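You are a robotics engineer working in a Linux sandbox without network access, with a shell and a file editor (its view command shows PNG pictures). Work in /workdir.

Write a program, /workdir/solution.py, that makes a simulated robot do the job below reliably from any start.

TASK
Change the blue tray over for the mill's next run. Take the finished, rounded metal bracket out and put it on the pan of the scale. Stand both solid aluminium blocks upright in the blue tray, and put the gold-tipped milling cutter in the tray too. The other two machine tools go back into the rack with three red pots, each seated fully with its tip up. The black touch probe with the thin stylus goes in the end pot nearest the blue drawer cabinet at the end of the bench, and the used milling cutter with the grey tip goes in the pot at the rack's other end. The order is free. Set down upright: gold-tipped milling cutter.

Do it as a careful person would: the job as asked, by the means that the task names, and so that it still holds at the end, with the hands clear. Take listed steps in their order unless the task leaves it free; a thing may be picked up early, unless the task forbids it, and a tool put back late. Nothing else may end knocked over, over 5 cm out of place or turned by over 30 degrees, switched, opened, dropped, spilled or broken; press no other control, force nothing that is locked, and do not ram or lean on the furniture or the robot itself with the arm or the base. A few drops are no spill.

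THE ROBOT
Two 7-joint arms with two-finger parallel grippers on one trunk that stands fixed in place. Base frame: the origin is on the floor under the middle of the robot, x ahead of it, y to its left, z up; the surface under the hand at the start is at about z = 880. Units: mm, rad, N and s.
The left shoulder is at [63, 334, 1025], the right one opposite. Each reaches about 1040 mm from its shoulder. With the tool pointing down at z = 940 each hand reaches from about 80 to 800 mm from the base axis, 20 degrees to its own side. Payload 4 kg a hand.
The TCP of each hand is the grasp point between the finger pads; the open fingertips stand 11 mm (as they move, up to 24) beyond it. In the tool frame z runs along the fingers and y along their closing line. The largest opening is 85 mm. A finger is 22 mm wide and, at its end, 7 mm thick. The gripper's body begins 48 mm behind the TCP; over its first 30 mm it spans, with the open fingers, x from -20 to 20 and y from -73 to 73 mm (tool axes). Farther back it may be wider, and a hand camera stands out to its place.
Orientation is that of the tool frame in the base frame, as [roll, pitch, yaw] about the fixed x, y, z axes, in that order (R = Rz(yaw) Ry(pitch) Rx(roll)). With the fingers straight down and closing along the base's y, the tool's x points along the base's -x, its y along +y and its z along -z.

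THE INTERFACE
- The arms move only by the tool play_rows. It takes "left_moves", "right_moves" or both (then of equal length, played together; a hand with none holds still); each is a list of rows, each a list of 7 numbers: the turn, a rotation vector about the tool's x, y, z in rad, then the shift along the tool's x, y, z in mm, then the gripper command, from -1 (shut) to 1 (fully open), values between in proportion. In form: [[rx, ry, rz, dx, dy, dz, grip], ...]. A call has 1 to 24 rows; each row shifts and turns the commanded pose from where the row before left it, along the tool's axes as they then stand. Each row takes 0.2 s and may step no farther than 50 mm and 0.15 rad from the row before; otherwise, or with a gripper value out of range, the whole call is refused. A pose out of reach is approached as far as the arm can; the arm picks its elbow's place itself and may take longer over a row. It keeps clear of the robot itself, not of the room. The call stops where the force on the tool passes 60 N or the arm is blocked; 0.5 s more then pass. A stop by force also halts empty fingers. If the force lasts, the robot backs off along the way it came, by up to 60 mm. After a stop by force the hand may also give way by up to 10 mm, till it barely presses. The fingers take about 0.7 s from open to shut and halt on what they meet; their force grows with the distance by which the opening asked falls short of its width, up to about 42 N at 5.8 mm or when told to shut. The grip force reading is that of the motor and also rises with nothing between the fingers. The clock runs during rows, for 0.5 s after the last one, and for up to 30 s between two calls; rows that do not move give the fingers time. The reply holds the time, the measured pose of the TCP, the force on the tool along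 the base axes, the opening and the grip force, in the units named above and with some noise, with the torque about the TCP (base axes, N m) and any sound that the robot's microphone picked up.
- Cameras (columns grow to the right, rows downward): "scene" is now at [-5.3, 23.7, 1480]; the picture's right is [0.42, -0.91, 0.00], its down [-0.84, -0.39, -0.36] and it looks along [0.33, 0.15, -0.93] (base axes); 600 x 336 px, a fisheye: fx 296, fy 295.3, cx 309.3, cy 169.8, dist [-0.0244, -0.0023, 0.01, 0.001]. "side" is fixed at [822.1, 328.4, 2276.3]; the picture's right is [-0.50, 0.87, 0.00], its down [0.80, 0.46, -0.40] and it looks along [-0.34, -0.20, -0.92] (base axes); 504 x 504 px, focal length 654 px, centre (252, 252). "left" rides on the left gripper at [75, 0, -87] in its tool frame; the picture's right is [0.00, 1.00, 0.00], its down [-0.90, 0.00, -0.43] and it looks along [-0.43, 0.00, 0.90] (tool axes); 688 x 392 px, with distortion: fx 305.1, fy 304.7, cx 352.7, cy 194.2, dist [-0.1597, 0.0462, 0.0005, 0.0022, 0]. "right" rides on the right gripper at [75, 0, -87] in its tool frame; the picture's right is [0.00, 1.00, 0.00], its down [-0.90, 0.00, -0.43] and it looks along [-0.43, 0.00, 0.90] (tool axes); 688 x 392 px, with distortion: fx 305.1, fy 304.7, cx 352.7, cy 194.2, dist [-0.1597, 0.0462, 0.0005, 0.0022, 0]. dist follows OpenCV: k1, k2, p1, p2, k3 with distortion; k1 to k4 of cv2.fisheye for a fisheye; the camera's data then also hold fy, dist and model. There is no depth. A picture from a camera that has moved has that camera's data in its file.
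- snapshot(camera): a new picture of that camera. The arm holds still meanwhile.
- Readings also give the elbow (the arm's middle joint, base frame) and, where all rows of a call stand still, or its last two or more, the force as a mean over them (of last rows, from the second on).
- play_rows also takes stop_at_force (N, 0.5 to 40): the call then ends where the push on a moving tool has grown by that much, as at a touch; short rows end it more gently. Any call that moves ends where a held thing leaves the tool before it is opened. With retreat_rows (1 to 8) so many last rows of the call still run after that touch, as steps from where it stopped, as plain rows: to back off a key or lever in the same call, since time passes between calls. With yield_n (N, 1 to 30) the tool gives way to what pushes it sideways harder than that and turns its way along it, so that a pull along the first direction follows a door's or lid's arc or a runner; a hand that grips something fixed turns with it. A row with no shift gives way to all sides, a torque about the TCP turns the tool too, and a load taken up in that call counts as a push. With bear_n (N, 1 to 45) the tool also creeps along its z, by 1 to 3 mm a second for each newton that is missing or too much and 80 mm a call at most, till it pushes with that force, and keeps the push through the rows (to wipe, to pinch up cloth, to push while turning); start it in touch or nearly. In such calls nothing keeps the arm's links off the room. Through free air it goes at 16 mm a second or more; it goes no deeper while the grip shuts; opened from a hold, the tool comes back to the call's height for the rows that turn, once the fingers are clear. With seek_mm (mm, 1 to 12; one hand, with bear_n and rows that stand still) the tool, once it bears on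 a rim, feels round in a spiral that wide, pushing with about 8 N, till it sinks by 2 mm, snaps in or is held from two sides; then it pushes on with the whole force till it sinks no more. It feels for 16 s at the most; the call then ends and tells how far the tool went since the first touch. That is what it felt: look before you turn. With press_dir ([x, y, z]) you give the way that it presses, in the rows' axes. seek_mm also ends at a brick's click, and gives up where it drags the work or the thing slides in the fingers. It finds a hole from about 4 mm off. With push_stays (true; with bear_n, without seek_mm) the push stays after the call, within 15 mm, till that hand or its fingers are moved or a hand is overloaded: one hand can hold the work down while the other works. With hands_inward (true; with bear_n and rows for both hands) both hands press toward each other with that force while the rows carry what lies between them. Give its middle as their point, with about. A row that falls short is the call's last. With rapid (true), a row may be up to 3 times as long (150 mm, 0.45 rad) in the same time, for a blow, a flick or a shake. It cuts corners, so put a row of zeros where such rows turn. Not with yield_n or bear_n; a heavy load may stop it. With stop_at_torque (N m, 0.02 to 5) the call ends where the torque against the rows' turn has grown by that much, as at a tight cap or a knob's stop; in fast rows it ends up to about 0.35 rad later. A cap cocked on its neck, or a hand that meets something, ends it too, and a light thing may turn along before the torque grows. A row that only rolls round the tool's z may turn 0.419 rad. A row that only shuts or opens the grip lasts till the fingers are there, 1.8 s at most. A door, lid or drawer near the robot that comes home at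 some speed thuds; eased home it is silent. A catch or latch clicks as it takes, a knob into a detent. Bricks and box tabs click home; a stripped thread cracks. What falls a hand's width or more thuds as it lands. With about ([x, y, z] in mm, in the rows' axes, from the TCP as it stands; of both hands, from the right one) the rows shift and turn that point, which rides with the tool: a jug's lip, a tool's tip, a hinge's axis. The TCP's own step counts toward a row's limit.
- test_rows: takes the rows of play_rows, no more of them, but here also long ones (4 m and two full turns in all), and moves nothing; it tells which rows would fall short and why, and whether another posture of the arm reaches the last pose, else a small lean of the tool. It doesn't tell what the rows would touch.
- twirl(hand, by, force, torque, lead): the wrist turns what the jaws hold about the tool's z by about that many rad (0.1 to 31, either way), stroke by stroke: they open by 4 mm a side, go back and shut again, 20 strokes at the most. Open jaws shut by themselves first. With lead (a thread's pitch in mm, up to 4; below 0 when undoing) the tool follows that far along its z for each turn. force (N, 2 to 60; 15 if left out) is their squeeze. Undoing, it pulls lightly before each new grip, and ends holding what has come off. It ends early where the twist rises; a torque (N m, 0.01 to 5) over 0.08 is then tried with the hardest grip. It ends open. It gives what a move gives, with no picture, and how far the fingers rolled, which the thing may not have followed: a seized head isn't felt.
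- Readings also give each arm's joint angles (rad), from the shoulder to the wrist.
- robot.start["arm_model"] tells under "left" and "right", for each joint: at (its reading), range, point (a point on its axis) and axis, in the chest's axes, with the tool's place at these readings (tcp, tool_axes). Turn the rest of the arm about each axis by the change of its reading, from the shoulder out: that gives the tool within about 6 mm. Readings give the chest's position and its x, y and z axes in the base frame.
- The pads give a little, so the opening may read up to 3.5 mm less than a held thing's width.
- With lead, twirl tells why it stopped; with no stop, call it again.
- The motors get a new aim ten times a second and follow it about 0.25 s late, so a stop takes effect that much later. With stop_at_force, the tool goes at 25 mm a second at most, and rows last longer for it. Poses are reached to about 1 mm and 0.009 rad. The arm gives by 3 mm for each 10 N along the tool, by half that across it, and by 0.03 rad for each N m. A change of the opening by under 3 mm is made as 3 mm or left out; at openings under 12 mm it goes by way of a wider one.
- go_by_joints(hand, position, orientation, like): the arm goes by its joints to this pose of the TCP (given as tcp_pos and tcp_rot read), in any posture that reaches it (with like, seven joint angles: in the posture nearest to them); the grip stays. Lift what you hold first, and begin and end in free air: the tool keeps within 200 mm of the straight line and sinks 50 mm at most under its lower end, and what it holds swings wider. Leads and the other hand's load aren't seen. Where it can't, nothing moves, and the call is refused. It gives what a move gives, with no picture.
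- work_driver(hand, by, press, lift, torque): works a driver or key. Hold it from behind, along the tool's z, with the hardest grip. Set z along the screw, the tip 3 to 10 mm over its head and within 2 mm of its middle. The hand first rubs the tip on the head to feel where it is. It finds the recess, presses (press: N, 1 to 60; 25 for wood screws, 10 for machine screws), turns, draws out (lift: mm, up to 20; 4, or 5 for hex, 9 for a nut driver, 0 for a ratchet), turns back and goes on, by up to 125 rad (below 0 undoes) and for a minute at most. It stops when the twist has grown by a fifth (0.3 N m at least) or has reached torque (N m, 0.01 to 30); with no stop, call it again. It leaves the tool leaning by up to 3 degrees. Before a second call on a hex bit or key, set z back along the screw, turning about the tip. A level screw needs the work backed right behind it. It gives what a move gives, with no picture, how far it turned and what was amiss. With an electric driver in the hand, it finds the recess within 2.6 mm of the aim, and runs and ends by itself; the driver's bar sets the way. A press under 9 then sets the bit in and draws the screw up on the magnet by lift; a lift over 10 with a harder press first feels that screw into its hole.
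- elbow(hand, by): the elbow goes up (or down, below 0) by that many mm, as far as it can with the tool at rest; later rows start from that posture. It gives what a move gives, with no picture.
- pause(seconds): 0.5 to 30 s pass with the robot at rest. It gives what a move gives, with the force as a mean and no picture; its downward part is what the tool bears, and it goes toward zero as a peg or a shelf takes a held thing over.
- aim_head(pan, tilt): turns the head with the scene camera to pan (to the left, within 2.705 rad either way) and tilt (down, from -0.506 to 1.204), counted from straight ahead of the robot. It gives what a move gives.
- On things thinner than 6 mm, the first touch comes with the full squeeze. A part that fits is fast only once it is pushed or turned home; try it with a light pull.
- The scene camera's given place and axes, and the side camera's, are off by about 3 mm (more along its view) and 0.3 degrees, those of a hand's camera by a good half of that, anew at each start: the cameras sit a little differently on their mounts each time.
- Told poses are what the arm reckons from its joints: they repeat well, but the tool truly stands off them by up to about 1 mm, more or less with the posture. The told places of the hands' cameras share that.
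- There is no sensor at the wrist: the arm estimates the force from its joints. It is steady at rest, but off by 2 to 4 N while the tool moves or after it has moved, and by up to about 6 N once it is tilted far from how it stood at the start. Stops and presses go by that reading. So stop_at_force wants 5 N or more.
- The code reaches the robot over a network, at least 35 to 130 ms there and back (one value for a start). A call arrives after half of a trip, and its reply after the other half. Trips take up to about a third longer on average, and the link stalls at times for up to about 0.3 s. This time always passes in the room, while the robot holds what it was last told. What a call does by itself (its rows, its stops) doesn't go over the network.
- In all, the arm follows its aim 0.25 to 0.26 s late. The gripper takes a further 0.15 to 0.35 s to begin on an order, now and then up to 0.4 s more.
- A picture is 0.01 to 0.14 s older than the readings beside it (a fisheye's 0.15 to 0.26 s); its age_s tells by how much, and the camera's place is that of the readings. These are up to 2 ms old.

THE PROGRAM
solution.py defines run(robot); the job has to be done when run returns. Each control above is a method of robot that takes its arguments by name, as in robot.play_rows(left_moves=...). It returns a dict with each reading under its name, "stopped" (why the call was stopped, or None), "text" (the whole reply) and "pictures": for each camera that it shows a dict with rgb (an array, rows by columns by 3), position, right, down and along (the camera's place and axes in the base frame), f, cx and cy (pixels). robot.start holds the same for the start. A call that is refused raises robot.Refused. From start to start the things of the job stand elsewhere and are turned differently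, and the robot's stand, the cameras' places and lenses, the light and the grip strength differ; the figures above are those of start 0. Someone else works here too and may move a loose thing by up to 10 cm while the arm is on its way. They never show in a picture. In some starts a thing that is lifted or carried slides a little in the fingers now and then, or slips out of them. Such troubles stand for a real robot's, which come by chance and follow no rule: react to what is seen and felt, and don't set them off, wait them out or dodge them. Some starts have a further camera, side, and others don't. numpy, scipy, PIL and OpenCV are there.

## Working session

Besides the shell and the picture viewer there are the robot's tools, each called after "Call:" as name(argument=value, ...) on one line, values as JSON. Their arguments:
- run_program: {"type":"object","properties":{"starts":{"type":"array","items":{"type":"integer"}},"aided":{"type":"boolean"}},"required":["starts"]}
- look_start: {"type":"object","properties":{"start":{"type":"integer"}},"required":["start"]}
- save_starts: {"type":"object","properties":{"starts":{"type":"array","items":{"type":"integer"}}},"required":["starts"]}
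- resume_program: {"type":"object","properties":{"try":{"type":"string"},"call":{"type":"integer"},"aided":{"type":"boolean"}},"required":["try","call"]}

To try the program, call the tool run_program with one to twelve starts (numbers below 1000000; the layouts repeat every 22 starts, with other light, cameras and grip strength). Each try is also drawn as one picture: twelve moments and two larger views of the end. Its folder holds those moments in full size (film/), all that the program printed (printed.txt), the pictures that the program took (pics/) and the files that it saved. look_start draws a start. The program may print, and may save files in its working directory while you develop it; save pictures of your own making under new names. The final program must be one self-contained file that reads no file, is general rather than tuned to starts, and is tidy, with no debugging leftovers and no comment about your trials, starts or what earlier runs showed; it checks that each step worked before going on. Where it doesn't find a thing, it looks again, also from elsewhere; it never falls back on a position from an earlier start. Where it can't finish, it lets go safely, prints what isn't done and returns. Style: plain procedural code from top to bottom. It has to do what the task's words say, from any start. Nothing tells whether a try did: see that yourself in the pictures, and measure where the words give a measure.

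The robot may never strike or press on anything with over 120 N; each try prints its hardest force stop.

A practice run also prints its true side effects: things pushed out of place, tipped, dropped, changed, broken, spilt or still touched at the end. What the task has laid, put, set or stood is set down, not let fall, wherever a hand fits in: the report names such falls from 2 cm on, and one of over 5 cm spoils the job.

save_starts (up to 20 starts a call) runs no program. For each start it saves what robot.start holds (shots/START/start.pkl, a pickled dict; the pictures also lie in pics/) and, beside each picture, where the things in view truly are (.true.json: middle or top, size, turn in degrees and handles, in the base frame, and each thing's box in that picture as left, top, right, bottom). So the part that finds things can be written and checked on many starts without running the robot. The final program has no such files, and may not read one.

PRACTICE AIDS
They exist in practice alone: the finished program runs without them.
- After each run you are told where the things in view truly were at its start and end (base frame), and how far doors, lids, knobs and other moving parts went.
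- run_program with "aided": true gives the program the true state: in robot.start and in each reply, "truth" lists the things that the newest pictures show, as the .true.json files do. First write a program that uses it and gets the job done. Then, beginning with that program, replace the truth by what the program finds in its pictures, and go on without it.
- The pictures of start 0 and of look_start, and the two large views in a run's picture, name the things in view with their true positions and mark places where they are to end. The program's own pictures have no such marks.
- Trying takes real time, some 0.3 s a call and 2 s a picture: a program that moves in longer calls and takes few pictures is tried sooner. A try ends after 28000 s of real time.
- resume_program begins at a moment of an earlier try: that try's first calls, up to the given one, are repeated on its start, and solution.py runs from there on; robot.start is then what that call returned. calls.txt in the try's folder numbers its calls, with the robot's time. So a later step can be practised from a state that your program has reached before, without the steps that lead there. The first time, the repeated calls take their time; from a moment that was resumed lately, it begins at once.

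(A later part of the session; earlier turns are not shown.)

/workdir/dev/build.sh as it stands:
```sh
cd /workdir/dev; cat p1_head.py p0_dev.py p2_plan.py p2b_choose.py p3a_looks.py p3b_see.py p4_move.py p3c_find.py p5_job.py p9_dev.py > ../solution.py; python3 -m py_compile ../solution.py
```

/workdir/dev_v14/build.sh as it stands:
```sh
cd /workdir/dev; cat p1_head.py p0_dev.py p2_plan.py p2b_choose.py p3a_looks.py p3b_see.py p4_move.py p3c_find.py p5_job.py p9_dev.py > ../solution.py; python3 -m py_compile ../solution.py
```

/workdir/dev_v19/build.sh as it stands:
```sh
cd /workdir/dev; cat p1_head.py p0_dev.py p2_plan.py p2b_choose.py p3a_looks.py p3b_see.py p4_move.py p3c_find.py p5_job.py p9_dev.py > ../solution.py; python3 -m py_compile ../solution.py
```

```bash
cd /workdir/dev; cat p3a_looks.py p3b_see.py
```

```text
# ---------------------------------------------------------------- what the things look like

EDGE, GREY, BLUE, RED, GOLD, DARK, STEEL_BLUE = 0, 2, 3, 4, 5, 6, 7


def marks(points, look, weight, tangents=UP, normals=0.0):
    """Marks on a thing, a row each: point, edge direction, normal if it shows only as an outline, look, weight."""
    rows = np.zeros((len(points), 11))
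    rows[:, :3], rows[:, 3:6], rows[:, 6:9], rows[:, 9], rows[:, 10] = points, tangents, normals, look, weight
    rows[:, 10] /= len(points)
    return rows


def lines(corners, weight, count=6):
    """Edges that join the corners."""
    corners, shares = np.array(corners, float), (np.arange(count)[:, None] + 0.5) / count
    sides = np.diff(corners, axis=0)
    points = corners[:-1, None] + shares * sides[:, None]
    return marks(points.reshape(-1, 3), EDGE, weight, np.repeat(sides, count, 0))


def frame(hx, hy, z, weight, count=6, x=0.0):
    return lines([(x + u * hx, v * hy, z) for u, v in ((1, 1), (-1, 1), (-1, -1), (1, -1), (1, 1))], weight, count)


def sheet(xs, ys, zs, look, weight):
    return marks(grid(xs, ys, zs), look, weight)


def spokes(count):
    return turn_z(np.arange(count) * 2 * np.pi / count)[..., 0]


def ring(radius, z, look, weight, count=24, x=0.0):
    return marks(radius * spokes(count) + [x, 0, z], look, weight, np.cross(UP, spokes(count)))


def flank(radius, low, top, weight):
    """The outline of an upright cylinder."""
    normals, heights = np.tile(spokes(24), (4, 1)), np.repeat(np.linspace(low, top, 4), 24)
    return marks(radius * normals + np.outer(heights, UP), EDGE, 12 * weight, UP, normals)


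def curve(middle, out, weight):
    """An edge that bends round the middle, through the points that lie so far out from it."""
    return marks(middle + out, EDGE, weight, np.cross(np.cross(out[0], out[1]), out))


HOLDER_LOOKS = [ring(20, 95, EDGE, 1.5, 32), ring(31.5, 53, EDGE, 2, 32), ring(31.5, 32, EDGE, 0.3),
                flank(21, 66, 90, 0.3), ring(26.5, 57, GREY, 0.9, 12)]
CUTTER_LOOKS = HOLDER_LOOKS + [ring(6.5, 142, EDGE, 0.6, 16), flank(7, 102, 136, 1.3), ring(14, 95, GREY, 0.7, 12),
                               ring(14, 95, DARK, -0.4, 12)]
LOOKS = {kind: np.vstack(parts) for kind, parts in {
    "gold": CUTTER_LOOKS + [sheet([0], [0], (106, 118, 130, 141), GOLD, 1.2), sheet([0], [0], (106, 141), DARK, -0.5)],
    "used": CUTTER_LOOKS + [sheet([0], [0], (104, 112, 126, 141), GOLD, -1), sheet([0], [0], (106, 120), DARK, 0.5)],
    "probe": HOLDER_LOOKS + [ring(16, 120, EDGE, 1.5), flank(16, 99, 116, 1.5), ring(16, 96, EDGE, 0.5),
                             ring(16, 107, DARK, 1.2, 8), ring(10, 120, DARK, 0.3, 8), ring(26, 118, DARK, -0.3, 12),
                             ring(3, 153, EDGE, 0.4, 8)],
    "block": [frame(64.5, 34.5, 100, 4.8, 8), frame(65, 35, 0, 1.3),
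              *(lines([(x, y, 0), (x, y, 100)], 0.3, 4) for x in (-65, 65) for y in (-35, 35)),
              sheet((-55, -20, 20, 55), (-26, 0, 26), [100], GREY, 1.6),
              sheet((-40, 0, 40), (-46, 46), [100], GREY, -0.5), sheet((-76, 76), (-20, 20), [100], GREY, -0.6)],
    "bracket": [frame(63.5, 33.5, 22, 2.6, 8),
                *(curve((x, 0, 22), 30 * spokes(24)[2:11, [2, 0, 1]], 0.6) for x in (-60, 60)),
                *(curve((41, y, 78), 7 * spokes(10)[:, [0, 2, 1]], 0.7) for y in (-8, 8)),
                *(lines([(-40.5, y, 52), (27, y, 89)], 0.7, 8) for y in (-8, 8)),
                *(lines([(27, y, 89), (34, y, 96), (48, y, 96), (59, y, 84)], 0.2, 2) for y in (-8, 8)),
                lines([(-40.5, -8, 52), (-40.5, 8, 52)], 0.2, 3), lines([(27, -8, 89), (27, 8, 89)], 0.5, 3),
                sheet((-50, -20, 10, 40), (-13, 13), [49], GREY, 2),
                marks([(-25, 0, 60), (-5, 0, 71), (15, 0, 82), (41, 0, 97)], GREY, 0.7)],
    "tray": [frame(154.5, 104.5, 60, 2.4, 10), frame(147, 96.5, 60, 1.8, 10), frame(144, 93, 6, 1.2),
             sheet((-150.5, 150.5), (-80, -27, 27, 80), [60], BLUE, 1),
             sheet((-130, -65, 0, 65, 130), (-100.5, 100.5), [60], BLUE, 1.5),
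             sheet((-175, 175), (-80, 0, 80), [0], BLUE, -0.6), sheet((-110, 0, 110), (-125, 125), [0], BLUE, -1.5)],
    "rack": [frame(189.5, 49.5, 10, 2.4, 8),
             *(ring(radius, z, look, weight, x=x) for x in (-POT_PITCH, 0, POT_PITCH) for radius, z, look, weight
               in ((36.5, 45, EDGE, 0.5), (24.5, 45, EDGE, 0.8), (30.5, 45, RED, 0.9), (36.5, 28, RED, 0.3)))],
    "scale": [frame(113, 154, 104.5, 6, 10), frame(18, 88, 419, 1, x=-140),
              lines([(-160, 88, 412), (-160, 88, 318), (-160, -88, 318), (-160, -88, 412)], 0.8),
              sheet((-95, 0, 95), (-135, -45, 45, 135), [105], GREY, 1.5),
              sheet([-160], (-65, 0, 65), (335, 395), GREY, 0.6), sheet((-80, 0, 80), [-200], [0], GREY, -0.3)],
}.items()}

# A held tool is seen along its axis from close by: its body and its tip show as plain circles.
CUTTER_BODY = np.vstack([ring(20, 95, EDGE, 3, 48), ring(31.5, 53, EDGE, 1, 48), ring(17, 95, DARK, -0.5),
                         ring(23, 95, DARK, 0.2)])
CUTTER_TIP = np.vstack([ring(6, 142, EDGE, 1, 48), ring(6.8, 142, EDGE, 0.5, 48)])
PROBE_BODY = np.vstack([ring(16, 120, EDGE, 3, 48), ring(20, 95, EDGE, 2, 48), ring(31.5, 53, EDGE, 1, 48),
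                        ring(14.5, 120, DARK, 0.5)])
PROBE_TIP = np.vstack([ring(3, 153, EDGE, 1, 32), ring(2, 153, RED, 1, 12)])
BODY_LOOKS = {"gold": CUTTER_BODY, "used": CUTTER_BODY, "probe": PROBE_BODY}
TIP_LOOKS = {"gold": CUTTER_TIP, "used": CUTTER_TIP, "probe": PROBE_TIP}
SWUNG_LOOKS = {kind: np.vstack([BODY_LOOKS[kind], TIP_LOOKS[kind]]) for kind in TOOLS}

# A fallen tool is seen from its side.
HOLDER_SIDE = [ring(22.5, 0, EDGE, 1), flank(22.5, 3, 20, 0.4), ring(31.5, 31.5, EDGE, 0.4), flank(31.5, 34, 52, 0.5),
               ring(31.5, 36, DARK, -0.5, 12), ring(31.5, 40.5, EDGE, 1.2), ring(31.5, 43, DARK, 1),
               ring(31.5, 45.3, EDGE, 0.8), ring(31.5, 50, DARK, -0.3, 12), ring(31.5, 54.5, EDGE, 1),
               flank(20, 81, 93, 0.6), ring(20, 95.4, EDGE, 1.5)]
CUTTER_SIDE = HOLDER_SIDE + [flank(6.5, 101, 138, 1.2), ring(6.5, 142, EDGE, 0.3, 12)]
FALLEN_LOOKS = {kind: np.vstack(parts) for kind, parts in {
    "gold": CUTTER_SIDE + [sheet([0], [0], (106, 116, 126, 136), GOLD, 1.1)],
    "used": CUTTER_SIDE + [sheet([0], [0], (106, 116, 126, 136), GREY, 0.7), sheet([0], [0], (106, 126), DARK, 0.2)],
    "probe": HOLDER_SIDE + [flank(16, 99, 117, 1.8), ring(16, 120, EDGE, 1.5), ring(16, 108, DARK, 1.2, 12),
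                            sheet([0], [0], [153], RED, 0.7)],
}.items()}


# ---------------------------------------------------------------- fitting things to a picture

def soft(values, edge, width):
    return np.clip((values - edge) / width, -1, 1)


def colour_cast(view, colours):
    """How far the wood of the bench top differs from its usual hue in a picture's logarithmic colours."""
    column, row = project(view, grid(range(260, 940, 20), range(-900, 900, 20), [BENCH]))
    inside = (column > 0) & (column < colours.shape[1] - 1) & (row > 0) & (row < colours.shape[0] - 1)
    hues = colours[row[inside].astype(int), column[inside].astype(int)]
    hues = hues - hues[:, 1:2] - WOOD
    hues = hues[(np.abs(hues) < 0.16).all(1)]
    return np.median(hues, 0) if len(hues) > 40 else np.zeros(3)


def make_view(picture):
    """The camera's data with maps of the picture: two for the direction of edges, then one for each colour."""
    axes = np.array([picture["right"], picture["down"], picture["along"]], float).T
    view = dict(picture, axes=axes, close=picture.get("model") != "fisheye", maps={}, looks=LOOKS)
    smooth = cv2.GaussianBlur(picture["rgb"].astype(np.float32), (0, 0), 0.7)
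    across, down = (cv2.Sobel(np.log(smooth + 40), -1, dx, 1 - dx) / 8 for dx in (1, 0))
    xx, yy, xy = (across ** 2).sum(2), (down ** 2).sum(2), (across * down).sum(2)
    strength = cv2.dilate(xx + yy, np.ones((5, 5))) + 0.03 ** 2
    colours = np.log(smooth + 8)
    red, green, blue = np.moveaxis(colours - colour_cast(view, colours), 2, 0)
    view["maps"][0] = np.dstack([
        (xx - yy) / strength, 2 * xy / strength, soft(-np.abs(red - blue), -0.24, 0.08), soft(blue - red, 0.35, 0.1),
        soft(red - green, 0.55, 0.1), soft(green - blue, 0.32, 0.2), soft(-smooth.max(2), -70, 20),
        np.minimum(np.minimum(soft(blue - red, 0.55, 0.1), soft(green - red, 0.28, 0.05)), soft(blue, 3.95, 0.1)),
    ]).astype(np.float32)
    return view


def blurred_maps(view, pixels):
    """The maps blurred by about so many pixels, with the edges kept at their strength."""
    level = int(np.clip(np.round(np.log2(pixels) + 1), 0, 4))
    if level not in view["maps"]:
        sigma = 2.0 ** (level - 1)
        view["maps"][level] = cv2.GaussianBlur(view["maps"][0], (0, 0), sigma)
        view["maps"][level][..., :2] *= np.hypot(1, sigma)
    return view["maps"][level]


def project(view, points):
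    """Columns and rows of the points in the picture; far outside it for those that the lens does not take in."""
    x, y, z = np.moveaxis((points - view["position"]) @ view["axes"], -1, 0).astype(np.float32)
    ahead = np.maximum(z, 1)
    x, y, k = x / ahead, y / ahead, view["dist"]
    square = x * x + y * y + 1e-12
    if not view["close"]:
        angle = np.arctan(np.sqrt(square))
        scale = np.polyval(np.float32([*k[3::-1], 1]), angle * angle) * angle / np.sqrt(square)
        x, y = x * scale, y * scale
    else:
        scale = np.where(square < 3.5, np.polyval(np.float32([k[4], k[1], k[0], 1]), np.minimum(square, 3.5)), 10)
        x, y = (x * scale + 2 * k[2] * x * y + k[3] * (square + 2 * x * x),
                y * scale + 2 * k[3] * x * y + k[2] * (square + 2 * y * y))
    return np.where(z > 1, view["f"] * x + view["cx"], -100), view["fy"] * y + view["cy"]


def hidden(points, eye, solids):
    """Whether the line from each point to the eye passes through one of the solids."""
    x, y, yaw, hx, hy, corner, low, top = solids.T
    turns, half = turn_z(yaw), np.c_[hx, hy, (top - low) / 2][:, None] - 0.8
    start = (points - np.c_[x, y, (low + top) / 2][:, None]) @ turns
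    way = (eye - points) @ turns + 1e-9
    near, far = (-half - start) / way, (half - start) / way
    enter, leave = np.maximum(np.minimum(near, far).max(2), 0), np.minimum(np.maximum(near, far).min(2), 1)
    nearest = np.clip(-(start * way)[..., :2].sum(2) / (way ** 2)[..., :2].sum(2), enter, leave)
    off_axis = np.linalg.norm((start + nearest[..., None] * way)[..., :2], axis=2)
    return ((enter < leave) & ((corner < hx)[:, None] | (off_axis < half[..., 0]))).any(0)


def expected_marks(view, kind, pose, blockers):
    """The marks that show at that pose, their weights for each map, and their share of all that face the camera."""
    rows, axes = view["looks"][kind], axes_of(pose)
    eye = (view["position"] - pose[:3]) @ axes
    sight = eye - rows[:, :3]
    rows = rows[np.abs((sight * rows[:, 6:9]).sum(1)) < np.sin(np.pi / 24) * np.linalg.norm(sight[:, :2], axis=1)]
    on_axis = ~rows[:, :2].any(1)
    rows = rows[on_axis | ~hidden(rows[:, :3], eye, solids_of([make_thing(kind, 0, 0, 0)]))]
    points, facing = rows[:, :3] @ axes.T + pose[:3], np.abs(rows[:, 10]).sum()
    column, row = project(view, points)
    ahead = project(view, points + rows[:, 3:6] @ axes.T / np.linalg.norm(rows[:, 3:6], axis=1, keepdims=True))
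    double = 2 * np.arctan2(ahead[0] - column, row - ahead[1])
    weights = np.eye(8)[rows[:, 9].astype(int)]
    weights[:, :2] = weights[:, :1] * np.c_[np.cos(double), np.sin(double)]
    height, width = view["rgb"].shape[:2]
    shows = (column > 2) & (column < width - 3) & (row > 2) & (row < height - 3)
    shows &= ~hidden(points, view["position"], blockers)
    seen = np.abs(rows[shows, 10]).sum()
    return rows[shows, :3], (weights * rows[:, 10:])[shows] / (0.75 * seen + 0.25 * facing), seen / facing


def agreement(view, kind, poses, blockers, coarseness):
    """How well the picture shows the thing at each of the poses, which lie near each other, and the share in view."""
    middle = poses.mean(0)
    points, weights, share = expected_marks(view, kind, middle, blockers)
    if not len(points):
        return np.full(len(poses), -1.0), 0.0
    column, row = project(view, points @ axes_of(poses).transpose(0, 2, 1) + poses[:, None, :3])
    far = np.linalg.norm(points.mean(0) + middle[:3] - view["position"])
    maps = blurred_maps(view, 0.5 * coarseness * view["f"] / far + 0.01)
    values = cv2.remap(maps, column.astype(np.float32), row.astype(np.float32), cv2.INTER_LINEAR)
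    return values.reshape(len(poses), -1) @ weights.ravel().astype(np.float32), share


def nudged(pose, moves):
    """The pose changed by each of the moves; they turn and tilt the thing about a point near its middle."""
    poses = pose + moves
    poses[:, :3] += (axes_of(pose) - axes_of(poses)) @ [0, 0, PIVOT]
    return poses


def refine(view, kind, pose, steps, blockers, coarseness):
    """Improve the pose by ever smaller multiples of the steps. Gives the thing, with its score and share in view."""
    moves = grid(*[(0, -1, 1)] * len(steps)) @ steps
    for size in (0.7, 0.5, 0.5, 0.3, 0.3, 0.2, 0.12, 0.12, 0.06, 0.03):
        poses = nudged(pose, size * moves)
        pose = poses[np.argmax(agreement(view, kind, poses, blockers, size * coarseness)[0])]
    score, share = agreement(view, kind, pose[None], blockers, 0)
    return dict(make_thing(kind, *pose), score=score[0], share=share, close=view["close"])


def best_fit(view, kind, groups, steps, blockers, coarseness, tries):
    """Refine the best poses of the most promising groups, and give the best of them."""
    scores = [agreement(view, kind, poses, blockers, coarseness)[0] for poses in groups]
    order = np.argsort([-score.max() for score in scores])[:tries]
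    fits = [refine(view, kind, groups[i][scores[i].argmax()], steps, blockers, coarseness) for i in order]
    return max(fits, key=lambda fit: fit["score"], default=dict(make_thing(kind, 0, 0, 0), score=-1.0, share=0.0))


def blockers_of(view, name):
    """Everything but that thing which may hide a part of it."""
    solids = [solids_of([thing for other, thing in world.items() if other != name])]
    for hand in HANDS:
        place, tool = pose_of(hand)
        balls = np.vstack([HAND_BALLS, finger_balls(now[hand + "_gripper_width"])])
        links, radii = link_balls(frames(arms[hand], posture_of(hand)[None])[0])
        balls = np.vstack([np.c_[balls[:, :3] @ tool.T + place, balls[:, 3]], np.c_[links[0], radii]])
        balls = balls[np.linalg.norm(balls[:, :3] - view["position"], axis=1) > balls[:, 3] + 25]
        solids.append([(x, y, 0, r, r, r, z - 0.8 * r, z + 0.8 * r) for x, y, z, r in balls])
    return np.vstack(solids)


def kind_of(name):
    return "block" if name in BLOCKS else name


def rested(view, fit, yaw):
    """A tool's fit, put plumb and moved along the line of sight onto its support where that is within its error."""
    axis, plumb = axes_of(fit["pose"])[:, 2], tilt_of(fit) < SLIGHT_TILT
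    neck, axis = fit["pose"][:3] + NECK * axis, UP if plumb else axis
    yaw = yaw if stands(fit) else np.arctan2(axis[1], axis[0])
    ahead, aside, up = axis @ turn_z(yaw)
    foot, angles = neck - NECK * axis, (yaw, np.arctan2(ahead, up), -np.arcsin(aside))
    points, sight = skin(make_thing(fit["kind"], *foot, *angles)), neck - view["position"]
    lowest = foot if plumb else points[points[:, 2].argmin()]
    drop = support_at(lowest[:2]) - lowest[2]
    if abs(drop) < 12 and (plumb or not stands(fit)):
        foot = foot + drop * sight / sight[2]
    return dict(make_thing(fit["kind"], *foot, *angles), score=fit["score"], share=fit["share"], close=True)


def search(view, name, middle, reach, yaw, turn, rests=((0.0, 0),), avoid=()):
    """The best fit of the thing within reach of the middle, turned by up to turn from yaw, resting in one of the ways."""
    kind, tilted = kind_of(name), np.any(rests)
    step = SEARCH_STEP[kind] * (0.7 if view["close"] else 1) * (1.3 if tilted else 1)
    across, along = np.ceil(np.broadcast_to(reach, 2) / step)
    cells = np.mgrid[-across:across + 1, -along:along + 1].reshape(2, -1).T
    taken = [world[other]["xy"] for other in ORDER if other in world and other != name and name in ORDER]
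    for xy, radius in [*product(taken, [55]), *product(avoid, [25])]:
        cells = cells[np.linalg.norm(middle + step * cells - xy, axis=1) > radius]
    cells = cells[(np.abs(middle + step * cells - WORKSPACE[0]) <= WORKSPACE[1]).all(1)]
    spots = middle + step * cells
    floors = support_at(spots) if name in ORDER else np.full(len(spots), BENCH)
    tiles = (cells + 6) // 12 @ [1, 100] + 1e4 * floors
    patches = [np.c_[spots, floors, np.zeros((len(spots), 3))][tiles == tile] for tile in np.unique(tiles)]
    size, groups = PIVOT if kind in TOOLS else np.hypot(*BULK[kind][0][2:4]), []
    for tilt, height in rests:
        count = np.ceil(turn * size * (np.sin(tilt) if kind in TOOLS else 1) / step / 1.6)
        for share in np.arange(-count, count + 1) / max(count, 1):
            stance = nudged(np.zeros(6), np.array([[0, 0, 0, yaw + share * turn, tilt, 0]]))[0]
            stance[2] += height - skin(make_thing(kind, *stance))[:, 2].min()
            groups += [patch + stance for patch in patches]
    steps, blockers = step * np.diag([1, 1, 1.5, 1 / size, 1.5 / size, 1.5 / size]), blockers_of(view, name)
    if kind not in TOOLS or not view["close"] or not groups:
        return best_fit(view, kind, groups, steps[[0, 1] if kind in TOOLS else [0, 1, 3]], blockers, step, 8)
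    view = dict(view, looks=FALLEN_LOOKS if rests[0][0] > 0.5 else LOOKS)
    fit = best_fit(view, kind, groups, steps[[0, 1, 2, 4, 5]], blockers, *((0.6 * step, 20) if tilted else (step, 8)))
    return rested(view, fit, yaw)


def search_round(view, name, reach, turn):
    """The best fit of a known thing near where it was. A tool that fits poorly may sit on a rim, or cocked."""
    known, middle = world[name], middle_of(world[name])
    if name not in TOOLS or not view["close"]:
        return search(view, name, middle, reach, known["yaw"], turn)
    tilt, height = (0.0, 0) if sits(known) else (tilt_of(known), skin(known)[:, 2].min() - support_at(middle))
    if not stands(known):
        rests = [(tilt + change, height) for change in (0.1, 0, -0.1)]
        return search(view, name, middle, min(reach, 30), known["yaw"], turn, rests)
    fits = [search(view, name, middle, reach, known["yaw"], np.pi, [(tilt, height)])]
    if reach > 10 and fits[0]["score"] < CLEAR_SCORE:
        fits.append(search(view, name, middle, 50, known["yaw"], np.pi, COCKED))
    return max(fits, key=surplus)


def changed_places(before, view, things):
    """Places on the bench where the view differs most from an earlier one, other than behind the things."""
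    old, new = (np.log(picture["rgb"].astype(np.float32) + 30) for picture in (before, view))
    change = np.abs(cv2.GaussianBlur(new - old - np.median(new - old, (0, 1)), (0, 0), 1.5)).max(2)
    spots = grid(range(130, 1100, 10), range(-850, 850, 10), [BENCH + 28])
    column, row = (part[None].astype(np.float32) for part in project(view, spots))
    changed = cv2.remap(change, column, row, cv2.INTER_LINEAR)[0] > 0.15
    spots = spots[changed]
    spots, places = spots[~hidden(spots, view["position"], solids_of(things) + [0, 0, 0, 6, 6, 6, 0, 6]), :2], []
    while len(spots) > 4 and len(places) < 3:
        near = np.linalg.norm(spots[:, None] - spots, axis=2) < 70
        densest = near[near.sum(1).argmax()]
        places.append(spots[densest].mean(0))
        spots = spots[np.linalg.norm(spots - places[-1], axis=1) > 90]
    return places


def surplus(fit):
    """How far the fit's score exceeds that from which it is believed."""
    if fit["kind"] not in TOOLS or sits(fit):
        return fit["score"] - SURE[fit["kind"]]
    return fit["score"] - (SURE_COCKED if stands(fit) else SURE_FALLEN)


def believed(fit, allowance=0.0):
    return surplus(fit) > -allowance
```

```bash
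cd /workdir/dev; cat p4_move.py p3c_find.py
```

```text
# ---------------------------------------------------------------- moving

def command(control, **arguments):
    now.update(control(**arguments))
    return now["stopped"]


def pose_of(hand):
    return np.array(now[hand + "_tcp_pos"], float), Rotation.from_euler("xyz", now[hand + "_tcp_rot"]).as_matrix()


def posture_of(hand):
    return np.array(now[hand + "_joint angles"], float)


def glide(robot, hand, place, tool=None, step=30.0, **stops):
    """Go straight to the pose, or through a series of them, easing in and out. Gives the reason if it was stopped."""
    start, axes = pose_of(hand)
    places = np.vstack([start, place])
    tools = Rotation.from_matrix(np.vstack([axes[None], np.reshape(axes if tool is None else tool, (-1, 3, 3))]))
    shifts, turns = np.linalg.norm(np.diff(places, axis=0), axis=1), (tools[:-1].inv() * tools[1:]).magnitude()
    due = np.r_[0, np.maximum(shifts / step, turns / 0.12).cumsum() + 1e-6 * np.arange(1, len(places))]
    calls = int(np.ceil(due[-1] / 22))
    count = int(np.ceil(due[-1] / calls)) + (0 if stops or due[-1] < 1.5 else 2)
    weights = np.minimum(np.minimum(np.arange(1, count + 1), np.arange(count, 0, -1)), 1 if stops else 3)
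    times = np.r_[0, np.tile(weights, calls).cumsum()] / (calls * weights.sum()) * due[-1]
    places, tools = np.transpose([np.interp(times, due, column) for column in places.T]), Slerp(due, tools)(times)
    back = tools[:-1].inv()
    rows = np.c_[(back * tools[1:]).as_rotvec(), back.apply(np.diff(places, axis=0)), [grip_order[hand]] * len(back)]
    for some in np.split(rows, calls):
        if command(robot.play_rows, **{hand + "_moves": some.tolist()}, **stops):
            return now["stopped"]
    return None


def set_opening(robot, hand, opening):
    order = float(np.clip(opening / 42.5 - 1, -1, 1))
    if order != grip_order[hand]:
        grip_order[hand] = order
        command(robot.play_rows, **{hand + "_moves": [[0, 0, 0, 0, 0, 0, order]] * 3})


def go_by_joints(robot, hand, end, solids):
    """Take the empty hand to the posture on a clear path, in pieces short enough to stay near a straight line."""
    arm = arms[hand]
    path = plan_joint_path(arm, posture_of(hand), end, solids)
    if path is None:
        return False
    for a, b in zip(path, path[1:]):
        pieces = int(np.ceil(np.abs(b - a)[:6].max() / 0.7))
        postures = np.linspace(a, b, max(pieces, 1) + 1)[1:]
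        for posture, place, tool in zip(postures, *frames(arm, postures)[2:]):
            try:
                if command(robot.go_by_joints, hand=hand, position=place.tolist(), like=posture.tolist(),
                           orientation=Rotation.from_matrix(tool).as_euler("xyz").tolist()):
                    return False
            except robot.Refused as refusal:
                print("A move was refused:", refusal)
                return False
    return True


def rest_posture(hand):
    side = 1 if hand == "left" else -1
    return postures_for(arms[hand], np.array([[110.0, side * 600, 1230]]), hand_axes(side * 1.4)[None], (0,))[1][0]


def park(robot):
    """Take each hand to its side of the robot, out of the head camera's view of the bench."""
    for hand in HANDS:
        if np.abs(posture_of(hand) - rest_posture(hand)).max() > 0.1:
            go_by_joints(robot, hand, rest_posture(hand), obstacles(hand))


# ---------------------------------------------------------------- finding things

def look(robot, camera):
    command(robot.snapshot, camera=camera)
    record(camera)  # DEV
    return make_view(now["pictures"][camera])


def discover(view, name):
    """Search the whole bench for the thing, and enter it in the world if it is there."""
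    (middle, reach), yaw, turn = WORKSPACE, 0.0, 0.6 if name == "scale" else np.pi / 2
    if name in ORDER and {"scale", "tray", "rack"} <= set(world):
        hosts = np.array([world[host]["xy"] for host in ("scale", "tray", "rack")])
        low, high = hosts.min(0) - [80, 330], hosts.max(0) + [380, 180]
        middle, reach = (low + high) / 2, (high - low) / 2
    if name == "bracket":
        if name in world or "tray" not in world:
            return False
        middle, reach, turn = world["tray"]["xy"], STRAY, np.pi
    if name == "rack":
        if "cabinet" not in landmarks:
            return False
        yaw = np.arctan2(*(middle - landmarks["cabinet"])[::-1])
    fit = search(view, name, middle, reach, yaw, turn, avoid=[] if view["close"] else ruled_out[name])
    note('discover', name, fit)  # DEV
    if believed(fit):
        world[name] = fit
    return believed(fit)


def relocate(view, name, reach=STRAY):
    """Bring the entry of a known thing up to date. False if the picture does not bear it out."""
    known = world[name]
    if name in TOOLS and not sits(known) and not view["close"]:
        return True
    near = far = search_round(view, name, 10, 0.06)
    if reach and (view["close"] or not believed(near, -0.08)):
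        far = search_round(view, name, reach, np.pi if name == "bracket" and not view["close"] else 0.8)
    note('near', name, near); far is near or note('far', name, far)  # DEV
    if believed(far) and far["score"] > near["score"] + (0.03 if view["close"] else 0.12):
        world[name] = far
    elif not believed(near, 0.07 if reach else 0.12):
        return not view["close"] and known["close"] and near["share"] < 0.35
    elif view["close"] or np.linalg.norm(near["xy"] - known["xy"]) > (25 if name == "bracket" else 14):
        world[name] = near
    return True


def look_closely(robot, hand, name, reach=STRAY):
    """Measure the thing with a hand's camera, and the tray too if that shows well."""
    view = look(robot, hand)
    if "tray" in world and name != "tray":
        tray = search_round(view, "tray", 10, 0.06)
        if believed(tray) and tray["share"] > 0.6:
            note('also', 'tray', tray)  # DEV
            world["tray"] = tray
    found = relocate(view, name, reach)
    world[name] = dict(world[name], doubted=not found)
    return found


def look_at_load(robot, hand, name):
    """Measure by a held tool's body how it has slid in the fingers, and then by its tip how it has tilted."""
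    view, (ahead, aside, _) = look(robot, hand), turn_z(world[name]["yaw"]).T
    blockers, neck = blockers_of(view, name), BODY_LOOKS[name][0, 2]
    shifts = np.c_[[1.5 * ahead, 1.5 * aside, 2 * UP], np.zeros((3, 3))]
    groups = [world[name]["pose"] + grid(range(-7, 5), range(-2, 3), (z, z + 1)) @ shifts for z in range(-12, 3, 2)]
    body = best_fit(dict(view, looks=BODY_LOOKS), name, groups, shifts, blockers, 1.5, 3)
    note('load', name, body)  # DEV
    if body["score"] > 0.3:
        leans = np.array([[*-neck * ahead, 0, 1, 0], [*neck * aside, 0, 0, 1]])
        poses = body["pose"] + 0.008 * grid(range(-20, 21), range(-4, 5)) @ leans
        tip = best_fit(dict(view, looks=TIP_LOOKS), name, [poses], 0.008 * leans, blockers, 0.4, 1)
        note('tip', name, tip)  # DEV
        tilt = tip["pose"][4] - body["pose"][4] if tip["score"] > 0.3 else 0.0
        world[name] = make_thing(name, *(body["pose"] + tilt * leans[0]))


def look_at_swing(robot, hand, name, gripped_at):
    """Measure how far a tool that was lifted by its neck has swung upright about the fingers' closing line."""
    view, (place, tool), pose = look(robot, hand), pose_of(hand), world[name]["pose"]
    angles = np.arange(-0.5, 1.0, 0.04)
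    swings = Rotation.from_rotvec(np.outer(max(pose[4] - HANGING_TILT, 0) + angles, tool[:, 1]))
    turned = swings * Rotation.from_matrix(axes_of(pose))
    poses = np.c_[place + swings.apply(pose[:3] - gripped_at), turned.as_euler("ZYX")]
    shifts = np.c_[2 * tool.T, np.zeros((3, 3))]
    groups = [swung + grid(range(-4, 5), range(-1, 2), range(-4, 5)) @ shifts for swung in poses]
    fit = best_fit(dict(view, looks=SWUNG_LOOKS), name, groups, shifts, blockers_of(view, name), 2, 6)
    note('!! swing', name, fit)  # DEV
    world[name] = make_thing(name, *(fit["pose"] if fit["score"] > 0.25 else poses[np.abs(angles).argmin()]))


def hover_over(robot, xy):
    """Take a hand to where its camera looks down on that place. Gives the hand, or None if neither gets there."""
    for hand in HANDS if xy[1] > 0 else HANDS[::-1]:
        arm, solids = arms[hand], obstacles(hand)
        heading = np.arctan2(*(xy - arm["shoulder"][:2])[::-1])
        tools = np.array([hand_axes(heading + turn, lean) for lean in (0.44, 0.1, 0.8, 1.1) for turn in (0, -0.8, 0.8)])
        numbers, postures = postures_for(arm, np.r_[xy, BENCH + 60] - tools @ FOCUS, tools, (0, -0.4, 0.4))
        if len(postures):
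            room = np.minimum(clearance(arm, postures, solids), 1000 * (1 - strain(arm, postures, 0.0)))
            pick = np.argmax(np.minimum(room, 45) - numbers - 3 * np.abs(postures[:, [2, 4]]).sum(1))
            if room[pick] > 20 and go_by_joints(robot, hand, postures[pick], solids):
                return hand
    return None


def find_scale(robot):
    """Find the one tall thing near the arms before they move."""
    fits = []
    for pan in (0.6, -0.6, 0.9, 0.2):
        command(robot.aim_head, pan=pan, tilt=0.9)
        fits.append(search(look(robot, "scene"), "scale", *WORKSPACE, 0.0, 0.6))
        note('first', 'scale', fits[-1])  # DEV
        if believed(fits[-1]):
            break
    world["scale"] = max(fits, key=lambda fit: fit["score"])


def find_cabinet(robot):
    """Turn each parked hand outward and look for the cabinet's blue beyond the bench's ends."""
    spots = np.mgrid[-200:1400:15, 1200:2400:15, BENCH:BENCH + 1].reshape(3, -1).T
    for bend in (1.25, 0.95, 1.5):
        sightings = []
        for hand, side in zip(HANDS, (1, -1)):
            if go_by_joints(robot, hand, rest_posture(hand) - bend * np.eye(7)[5], obstacles(hand)):
                view, beyond = look(robot, hand), spots * [1, side, 1]
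                column, row = (part[None].astype(np.float32) for part in project(view, beyond))
                blue = cv2.remap(view["maps"][0], column, row, cv2.INTER_NEAREST)[0, :, STEEL_BLUE]
                sightings.append(beyond[blue > 0, :2])
        sightings.sort(key=len)
        log('cabinet', [(len(s), s.mean(0) if len(s) else 0) for s in sightings])  # DEV
        if sightings and len(sightings[-1]) > 100 + 2 * sum(map(len, sightings[:-1])):
            landmarks["cabinet"] = sightings[-1].mean(0)
            return


def needs_closer_look(name):
    """Whether the entry is in doubt, or rests on the head's camera and is faint, counts as done or is the tray."""
    thing = world[name]
    if thing.get("doubted") or thing["close"] or name in FIXTURES:
        return thing.get("doubted")
    return name == "tray" or is_home(name) or not believed(thing, -0.04)


def find_dropped(robot, name, places):
    """Look down on the places for a tool that stands, lies or leans there, till one fits clearly."""
    fits = []
    for xy in places:
        hand = not any(believed(fit, -0.14) for fit in fits) and hover_over(robot, xy)
        if hand:
            view = look(robot, hand)
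            found = [search(view, name, xy, 70, 0.0, np.pi, rests) for rests in (FALLEN, COCKED)]
            for fit in found: note('!! fallen', name, fit)  # DEV
            fits += [fit for fit in found if believed(fit) and fit["share"] > 0.5]
            park(robot)
    if fits:
        world[name] = max(fits, key=surplus)


def find_missing(robot):
    """Go over the bench with the hands' cameras for things that are not in the world."""
    for xy in LOOKOUTS:
        missing = [name for name in NAMES if name not in world and name not in given_up]
        missing and log('   !! missing', missing)  # DEV
        hand = missing and hover_over(robot, xy)
        if hand:
            view = look(robot, hand)
            for name in missing:
                discover(view, name)
            park(robot)
    given_up.update(set(NAMES) - set(world))


def survey(robot, earlier_view=None, earlier_world=()):
    """Bring the world up to date with the head's camera, and with a hand's for whatever that leaves in doubt."""
    park(robot)
    view = look(robot, "scene")
    for name in NAMES:
        if name not in world:
            discover(view, name)
        elif not relocate(view, name) and name not in FIXTURES:
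            world[name] = dict(world[name], doubted=True)
    for name in [name for name in NAMES if name in world and needs_closer_look(name)]:
        log('   closer look', name)  # DEV
        hand = hover_over(robot, middle_of(world[name]))
        if hand and not look_closely(robot, hand, name):
            ruled_out[name].append(world.pop(name)["xy"])
        park(robot)
    for name in TOOLS:
        if name in earlier_world and name not in world:
            places = changed_places(earlier_view, view, [*earlier_world.values(), *world.values()])
            find_dropped(robot, name, places + [ruled_out[name][-1], middle_of(earlier_world[name])])
    find_missing(robot)
    return view, dict(world)
```

```bash
cd /workdir/dev; cat p5_job.py p9_dev.py p8_drop.py
```

```text
def margin_of_move(hand, place, tool, name):
    (start, axes), thing = pose_of(hand), world[name]
    turn = Rotation.from_matrix(tool @ axes.T).as_rotvec()
    return sweep(arms[hand], posture_of(hand)[None], start[None], axes[None], place - start, turn, 6,
                 obstacles(hand, name), room_for_fingers(thing), solids_of([thing]))[1][0]


def move_load(robot, hand, name, poses, **how):
    """Bring the held thing to a pose, or through several, and keep its entry up to date. True if it got there."""
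    place, tool = pose_of(hand)
    offset, axes = (world[name]["pose"][:3] - place) @ tool, tool.T @ axes_of(world[name]["pose"])
    tools = axes_of(poses) @ axes.T
    stopped = glide(robot, hand, poses[..., :3] - tools @ offset, tools, **how)
    place, tool = pose_of(hand)
    world[name] = make_thing(world[name]["kind"], *(place + tool @ offset),
                             *Rotation.from_matrix(tool @ axes).as_euler("ZYX"))
    st(hand, 'move')  # DEV
    holds(hand, name) or log('   !! lost', name, world[name]['pose'])  # DEV
    return not stopped and holds(hand, name)


def holds(hand, name):
    return abs(now[hand + "_gripper_width"] - WIDTH[kind_of(name)]) < 6 and now[hand + "_grip_force"] > 8


# ---------------------------------------------------------------- the steps of a transfer

def shift_between(before, after):
    return np.linalg.norm(skin(before) - skin(after), axis=1).max()


def fingers_round(robot, hand, name, place, tool):
    """Go the last stretch to the thing, minding any touch, and see that it is still there."""
    aimed = world[name]
    set_opening(robot, hand, 85 if stands(aimed) else 53)
    touched = glide(robot, hand, place, tool, step=5, stop_at_force=10) or glide(robot, hand, place, tool)
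    st(hand, 'down')  # DEV
    if not stands(aimed):
        return (aimed["pose"][:3] + NECK * axes_of(aimed["pose"])[:, 2] - pose_of(hand)[0]) @ tool[:, 2] < 16
    seen = not touched and look_closely(robot, hand, name, reach=0)
    return seen and shift_between(aimed, world[name]) < (5 if name in TOOLS else 9)


def reach_for(robot, plan):
    """Bring the open fingers round the thing, after measuring it from close by."""
    name, hand, planned = plan["name"], plan["hand"], world[plan["name"]]
    if not go_by_joints(robot, hand, plan["start"], obstacles(hand)):
        return False
    for _ in range(3 if stands(planned) else 1):
        if not look_closely(robot, hand, name) or shift_between(planned, world[name]) > 25:
            return False
        place, tool = (part[plan["grip"]] for part in grips_on(world[name])[:2])
        above = place - STANDOFF * tool[:, 2]
        if glide(robot, hand, above, tool) or margin_of_move(hand, place, tool, name) < (0 if stands(planned) else -4):
            return False
        if fingers_round(robot, hand, name, place, tool):
            return True
        glide(robot, hand, above, tool, step=15)
        set_opening(robot, hand, 85)
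    return False


def plan_carry(hand, name, goals):
    place, tool = pose_of(hand)
    carry = goals and best_carry(arms[hand], posture_of(hand)[None], place[None], tool[None], np.zeros(1),
                                 world[name], goals, obstacles(hand, name), least=0)
    return carry["route"] if carry else None


def carry(robot, hand, name, route):
    """Lift the thing and take it along the route till it hangs over the goal."""
    return move_load(robot, hand, name, route[1], step=15) and move_load(robot, hand, name, route[2:-1])


def at_height(pose, z):
    return np.r_[pose[:2], z, pose[3:]]


def lower_by_touch(robot, hand, name, end):
    """Lower the thing till something bears it. Gives how far it then is above the pose where it is to end."""
    for _ in range(3):
        before = world[name]["z"]
        move_load(robot, hand, name, at_height(end, end[2] - 25), step=2.5, stop_at_force=7)
        if world[name]["z"] < end[2] + 3 or before - world[name]["z"] < 2 or not holds(hand, name):
            break
    return world[name]["z"] - end[2]


def feel_for_pot(robot, hand, name):
    """Let the tool, which bears on the rim of its pot, find the hole."""
    place, tool = pose_of(hand)
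    command(robot.play_rows, **{hand + "_moves": [[0, 0, 0, 0, 0, 0, grip_order[hand]]] * 3},
            bear_n=10, seek_mm=6, press_dir=(-UP @ tool).tolist())
    st(hand, 'seek')  # DEV
    pose = world[name]["pose"]
    world[name] = make_thing(world[name]["kind"], *(pose[:3] + pose_of(hand)[0] - place), *pose[3:])


def set_down(robot, hand, name, end):
    """Set down the thing, which hangs over its goal. Where it meets something too soon it is lifted again."""
    into_pot, hanging = end[2] == POT_FLOOR, world[name]["z"]
    if name in TOOLS:
        across = pose_of(hand)[1][:, 1]
        end = np.r_[end[:3], np.arctan2(across[0], -across[1]), 0, 0]
        world[name] = make_thing(name, *world[name]["pose"][:3], end[3])
    near = at_height(end, min(hanging, (POT_RIM if into_pot else end[2]) + 20))
    for attempt in range(3):
        if name in TOOLS and pose_of(hand)[1][2, 0] > -0.1:
            look_at_load(robot, hand, name)
        for _ in range(2):
            move_load(robot, hand, name, near, step=5, stop_at_force=15)
            if not holds(hand, name):
                return False
        short = lower_by_touch(robot, hand, name, end)
        if short > 20 and into_pot and attempt and holds(hand, name):
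            feel_for_pot(robot, hand, name)
            short = lower_by_touch(robot, hand, name, np.r_[world[name]["xy"], end[2:]])
        if short < (10 if into_pot else 40) or not holds(hand, name):
            return holds(hand, name)
        move_load(robot, hand, name, np.r_[world[name]["xy"], hanging, end[3:]], step=10)
    return False


def deliver(robot, hand, name, route):
    """Carry the thing along the route and set it down at the end, following the tray if that has been moved."""
    for _ in range(3):
        if route is None or not carry(robot, hand, name, route):
            return False
        if route[-1, 2] == TRAY_FLOOR:
            before = world["tray"]
            relocate(look(robot, "scene"), "tray")
            if world["tray"] is not before:
                log('   !! tray moved')  # DEV
                route = plan_carry(hand, name, home_goals(name))
                continue
        return set_down(robot, hand, name, route[-1])
    return False


def put_aside(robot, hand, name, more_goals=()):
    """Stand the held thing on the open bench; failing that, lower it where it is."""
    route = plan_carry(hand, name, [*bench_goals(name), *more_goals])
    if not deliver(robot, hand, name, route) and holds(hand, name):
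        lower_by_touch(robot, hand, name, at_height(world[name]["pose"], BENCH))


def let_go(robot, hand, name):
    """Open the fingers, draw the hand back along them, and see where the thing is."""
    set_opening(robot, hand, WIDTH[world[name]["kind"]] + (RELEASE if stands(world[name]) else 11))
    st(hand, 'open')  # DEV
    place, tool = pose_of(hand)
    glide(robot, hand, place - STANDOFF * tool[:, 2], step=20)
    set_opening(robot, hand, 85)
    if stands(world[name]):
        world[name] = stood(world[name])
    look_closely(robot, hand, name)


def transfer(robot, plan):
    """Move one thing as planned. What cannot be delivered is put aside, or back where it was."""
    name, hand, end = plan["name"], plan["hand"], plan["route"][-1].copy()
    host, home_level, _ = HOMES[kind_of(name)]
    before = world[host]
    if end[2] == POT_FLOOR:
        if not (go_by_joints(robot, hand, plan["end"], obstacles(hand)) and look_closely(robot, hand, host)):
            return
    if not reach_for(robot, plan):
        return
    if end[2] == home_level:
        end[:2] = spot_on(world[host], *local_to(before, end))
    set_opening(robot, hand, 0)
    st(hand, 'shut')  # DEV
    start, route = world[name], plan_carry(hand, name, [make_goal(make_thing(kind_of(name), *end), 2 * np.pi, 0)])
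    if route is not None and holds(hand, name) and not deliver(robot, hand, name, route) and holds(hand, name):
        put_aside(robot, hand, name, [make_goal(start, 2 * np.pi, 30)])
    let_go(robot, hand, name)


def stand_up(robot, plan):
    """Lift a fallen tool by its neck, so that it swings nearly upright, and stand it on the bench."""
    name, hand = plan["name"], plan["hand"]
    if not reach_for(robot, plan):
        return
    set_opening(robot, hand, 0)
    st(hand, 'shut')  # DEV
    place, here = pose_of(hand)[0], make_thing(name, *middle_of(world[name]), BENCH)
    around = solids_of([thing for other, thing in world.items() if other != name])
    room = support_at(here["xy"]) == BENCH and distance(skin(here), around).min() > 12
    if holds(hand, name):
        glide(robot, hand, place + HOIST * UP, step=10)
        st(hand, 'hoist')  # DEV
    if holds(hand, name):
        look_at_swing(robot, hand, name, place)
        put_aside(robot, hand, name, [make_goal(here, np.pi / 6, 0)] if room else [])
    let_go(robot, hand, name)


def next_transfer():
    """Things that keep failing come last. So does the gold cutter, which stands in the way of the hand in the tray."""
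    left = [name for name in ORDER if name in world and not is_home(name)]
    ranks = {name: attempts[name] // 4 + (name == "gold" and bool({"bracket", *BLOCKS} & set(left))) for name in left}
    plans = (choose_transfer([name for name in left if ranks[name] == rank]) for rank in sorted(set(ranks.values())))
    return next(filter(None, plans), None)


def run(robot):
    now.update(robot.start)
    arms.update({hand: make_arm(robot.start, hand) for hand in HANDS})
    find_scale(robot)
    park(robot)
    find_cabinet(robot)
    command(robot.aim_head, pan=0.1, tilt=0.9)
    park(robot)
    discover(look(robot, "scene"), "scale")
    seen = survey(robot)
    for _ in range(MOST_TRANSFERS):
        plan = next_transfer()
        if not plan:
            break
        log('==', plan['name'], plan['hand'], 'lean', GRIPS[world[plan['name']]['kind']][plan['grip'] // (12 if plan['name'] in TOOLS else 2)][0] if stands(world[plan['name']]) else [int(i) for i in np.unravel_index(plan['grip'], (4, 5, 2))], plan['route'] if plan['route'] is None else np.r_[plan['route'][11, :3], plan['route'][-1, :4]].round(1), 'merit %.0f' % plan['merit'])  # DEV
        name, before = plan["name"], world[plan["name"]]
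        attempts[name] += 1
        (transfer if stands(before) else stand_up)(robot, plan)
        seen = survey(robot, *seen)
        if name in world and np.linalg.norm(world[name]["xy"] - before["xy"]) < 20:
            setbacks[plan["hand"]].append(frames(arms[plan["hand"]], plan["start"][None])[2][0])
    left = [name for name in ORDER if not is_home(name)]
    print("Not done: " + ", ".join(left) if left else "The tray is changed over.")


job = run
def run(robot):
    t0 = time.time()
    try: job(robot)
    finally:
        print('sim %.0f s, real %.0f s, %d pictures' % (now['time'], time.time() - t0, len(DATA)), ' '.join(l.split()[2][:2] + l.split()[3 + (l.split()[3] == 'block')][0] for l in LOG if ' == ' in l))
        pickle.dump(DATA, open('data.pkl', 'wb')); open('log.txt', 'w').write('\n'.join(LOG))


true_carry, dropped, true_stand_up, standing = carry, [], stand_up, []
def stand_up(robot, plan):
    standing.append(1); true_stand_up(robot, plan); standing.pop()
def carry(robot, hand, name, route):
    if name not in TOOLS or dropped.count(name) > 1 or standing: return true_carry(robot, hand, name, route)
    dropped.append(name)
    rng = np.random.default_rng(int(abs(world['tray']['xy'].sum()) * 100) + len(dropped))
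    move_load(robot, hand, name, route[1], step=15)
    u = rng.uniform()
    k = rng.integers(5, 21) if u < .4 else rng.integers(18, 22) if u < .75 else 21
    p = route[2:k + 1].copy(); d = (route[k] - route[k - 1])[:3]; d = d / np.linalg.norm(d) * (20 if u < .75 else 0)
    p[-1, 4:] += rng.normal(size=2) * 0.05; p[-1, :3] -= 2 * d
    if u >= .75: p[-1, :2] += rng.normal(size=2) * 5
    if not move_load(robot, hand, name, p): return False
    grip_order[hand] = 0.15
    command(robot.play_rows, **{hand + '_moves': [[0, 0, 0, *(d @ pose_of(hand)[1]).tolist(), 0.15]] * 3})
    world[name] = make_thing(name, *(world[name]['pose'] + np.r_[3 * d, 0, 0, 0]))
    command(robot.snapshot, camera='scene')
    t = tool_truth(name)
    log('   dropped', name, p[-1, :3], t and (t['centre'], t.get('tilt', 0)))
    return False
def tool_truth(name):
    return next((t for t in now['truth'] if name in TOOLS and t['name'].startswith({'used': 'used', 'probe': 'touch', 'gold': 'gold'}[name])), None)
def note(what, name, fit):
    if fit['score'] == -1: return log('    ', what, name, 'nothing')
    t = tool_truth(name)
    log('    ', what.replace('!! ', ''), name, 'score %.2f share %.2f' % (fit['score'], fit['share']), fit['pose'], *(['err', (fit['pose'][:3] + axes_of(fit['pose'])[:, 2] * t['size'][2] / 2 - t['centre']).round(), '%.2f' % (tilt_of(fit) - np.radians(t.get('tilt', 0)))] if t else []))
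```

```bash
cd /workdir; sh dev/build.sh; grep -c true_carry solution.py; wc -l solution.py
```

```text
0
1542 solution.py
```

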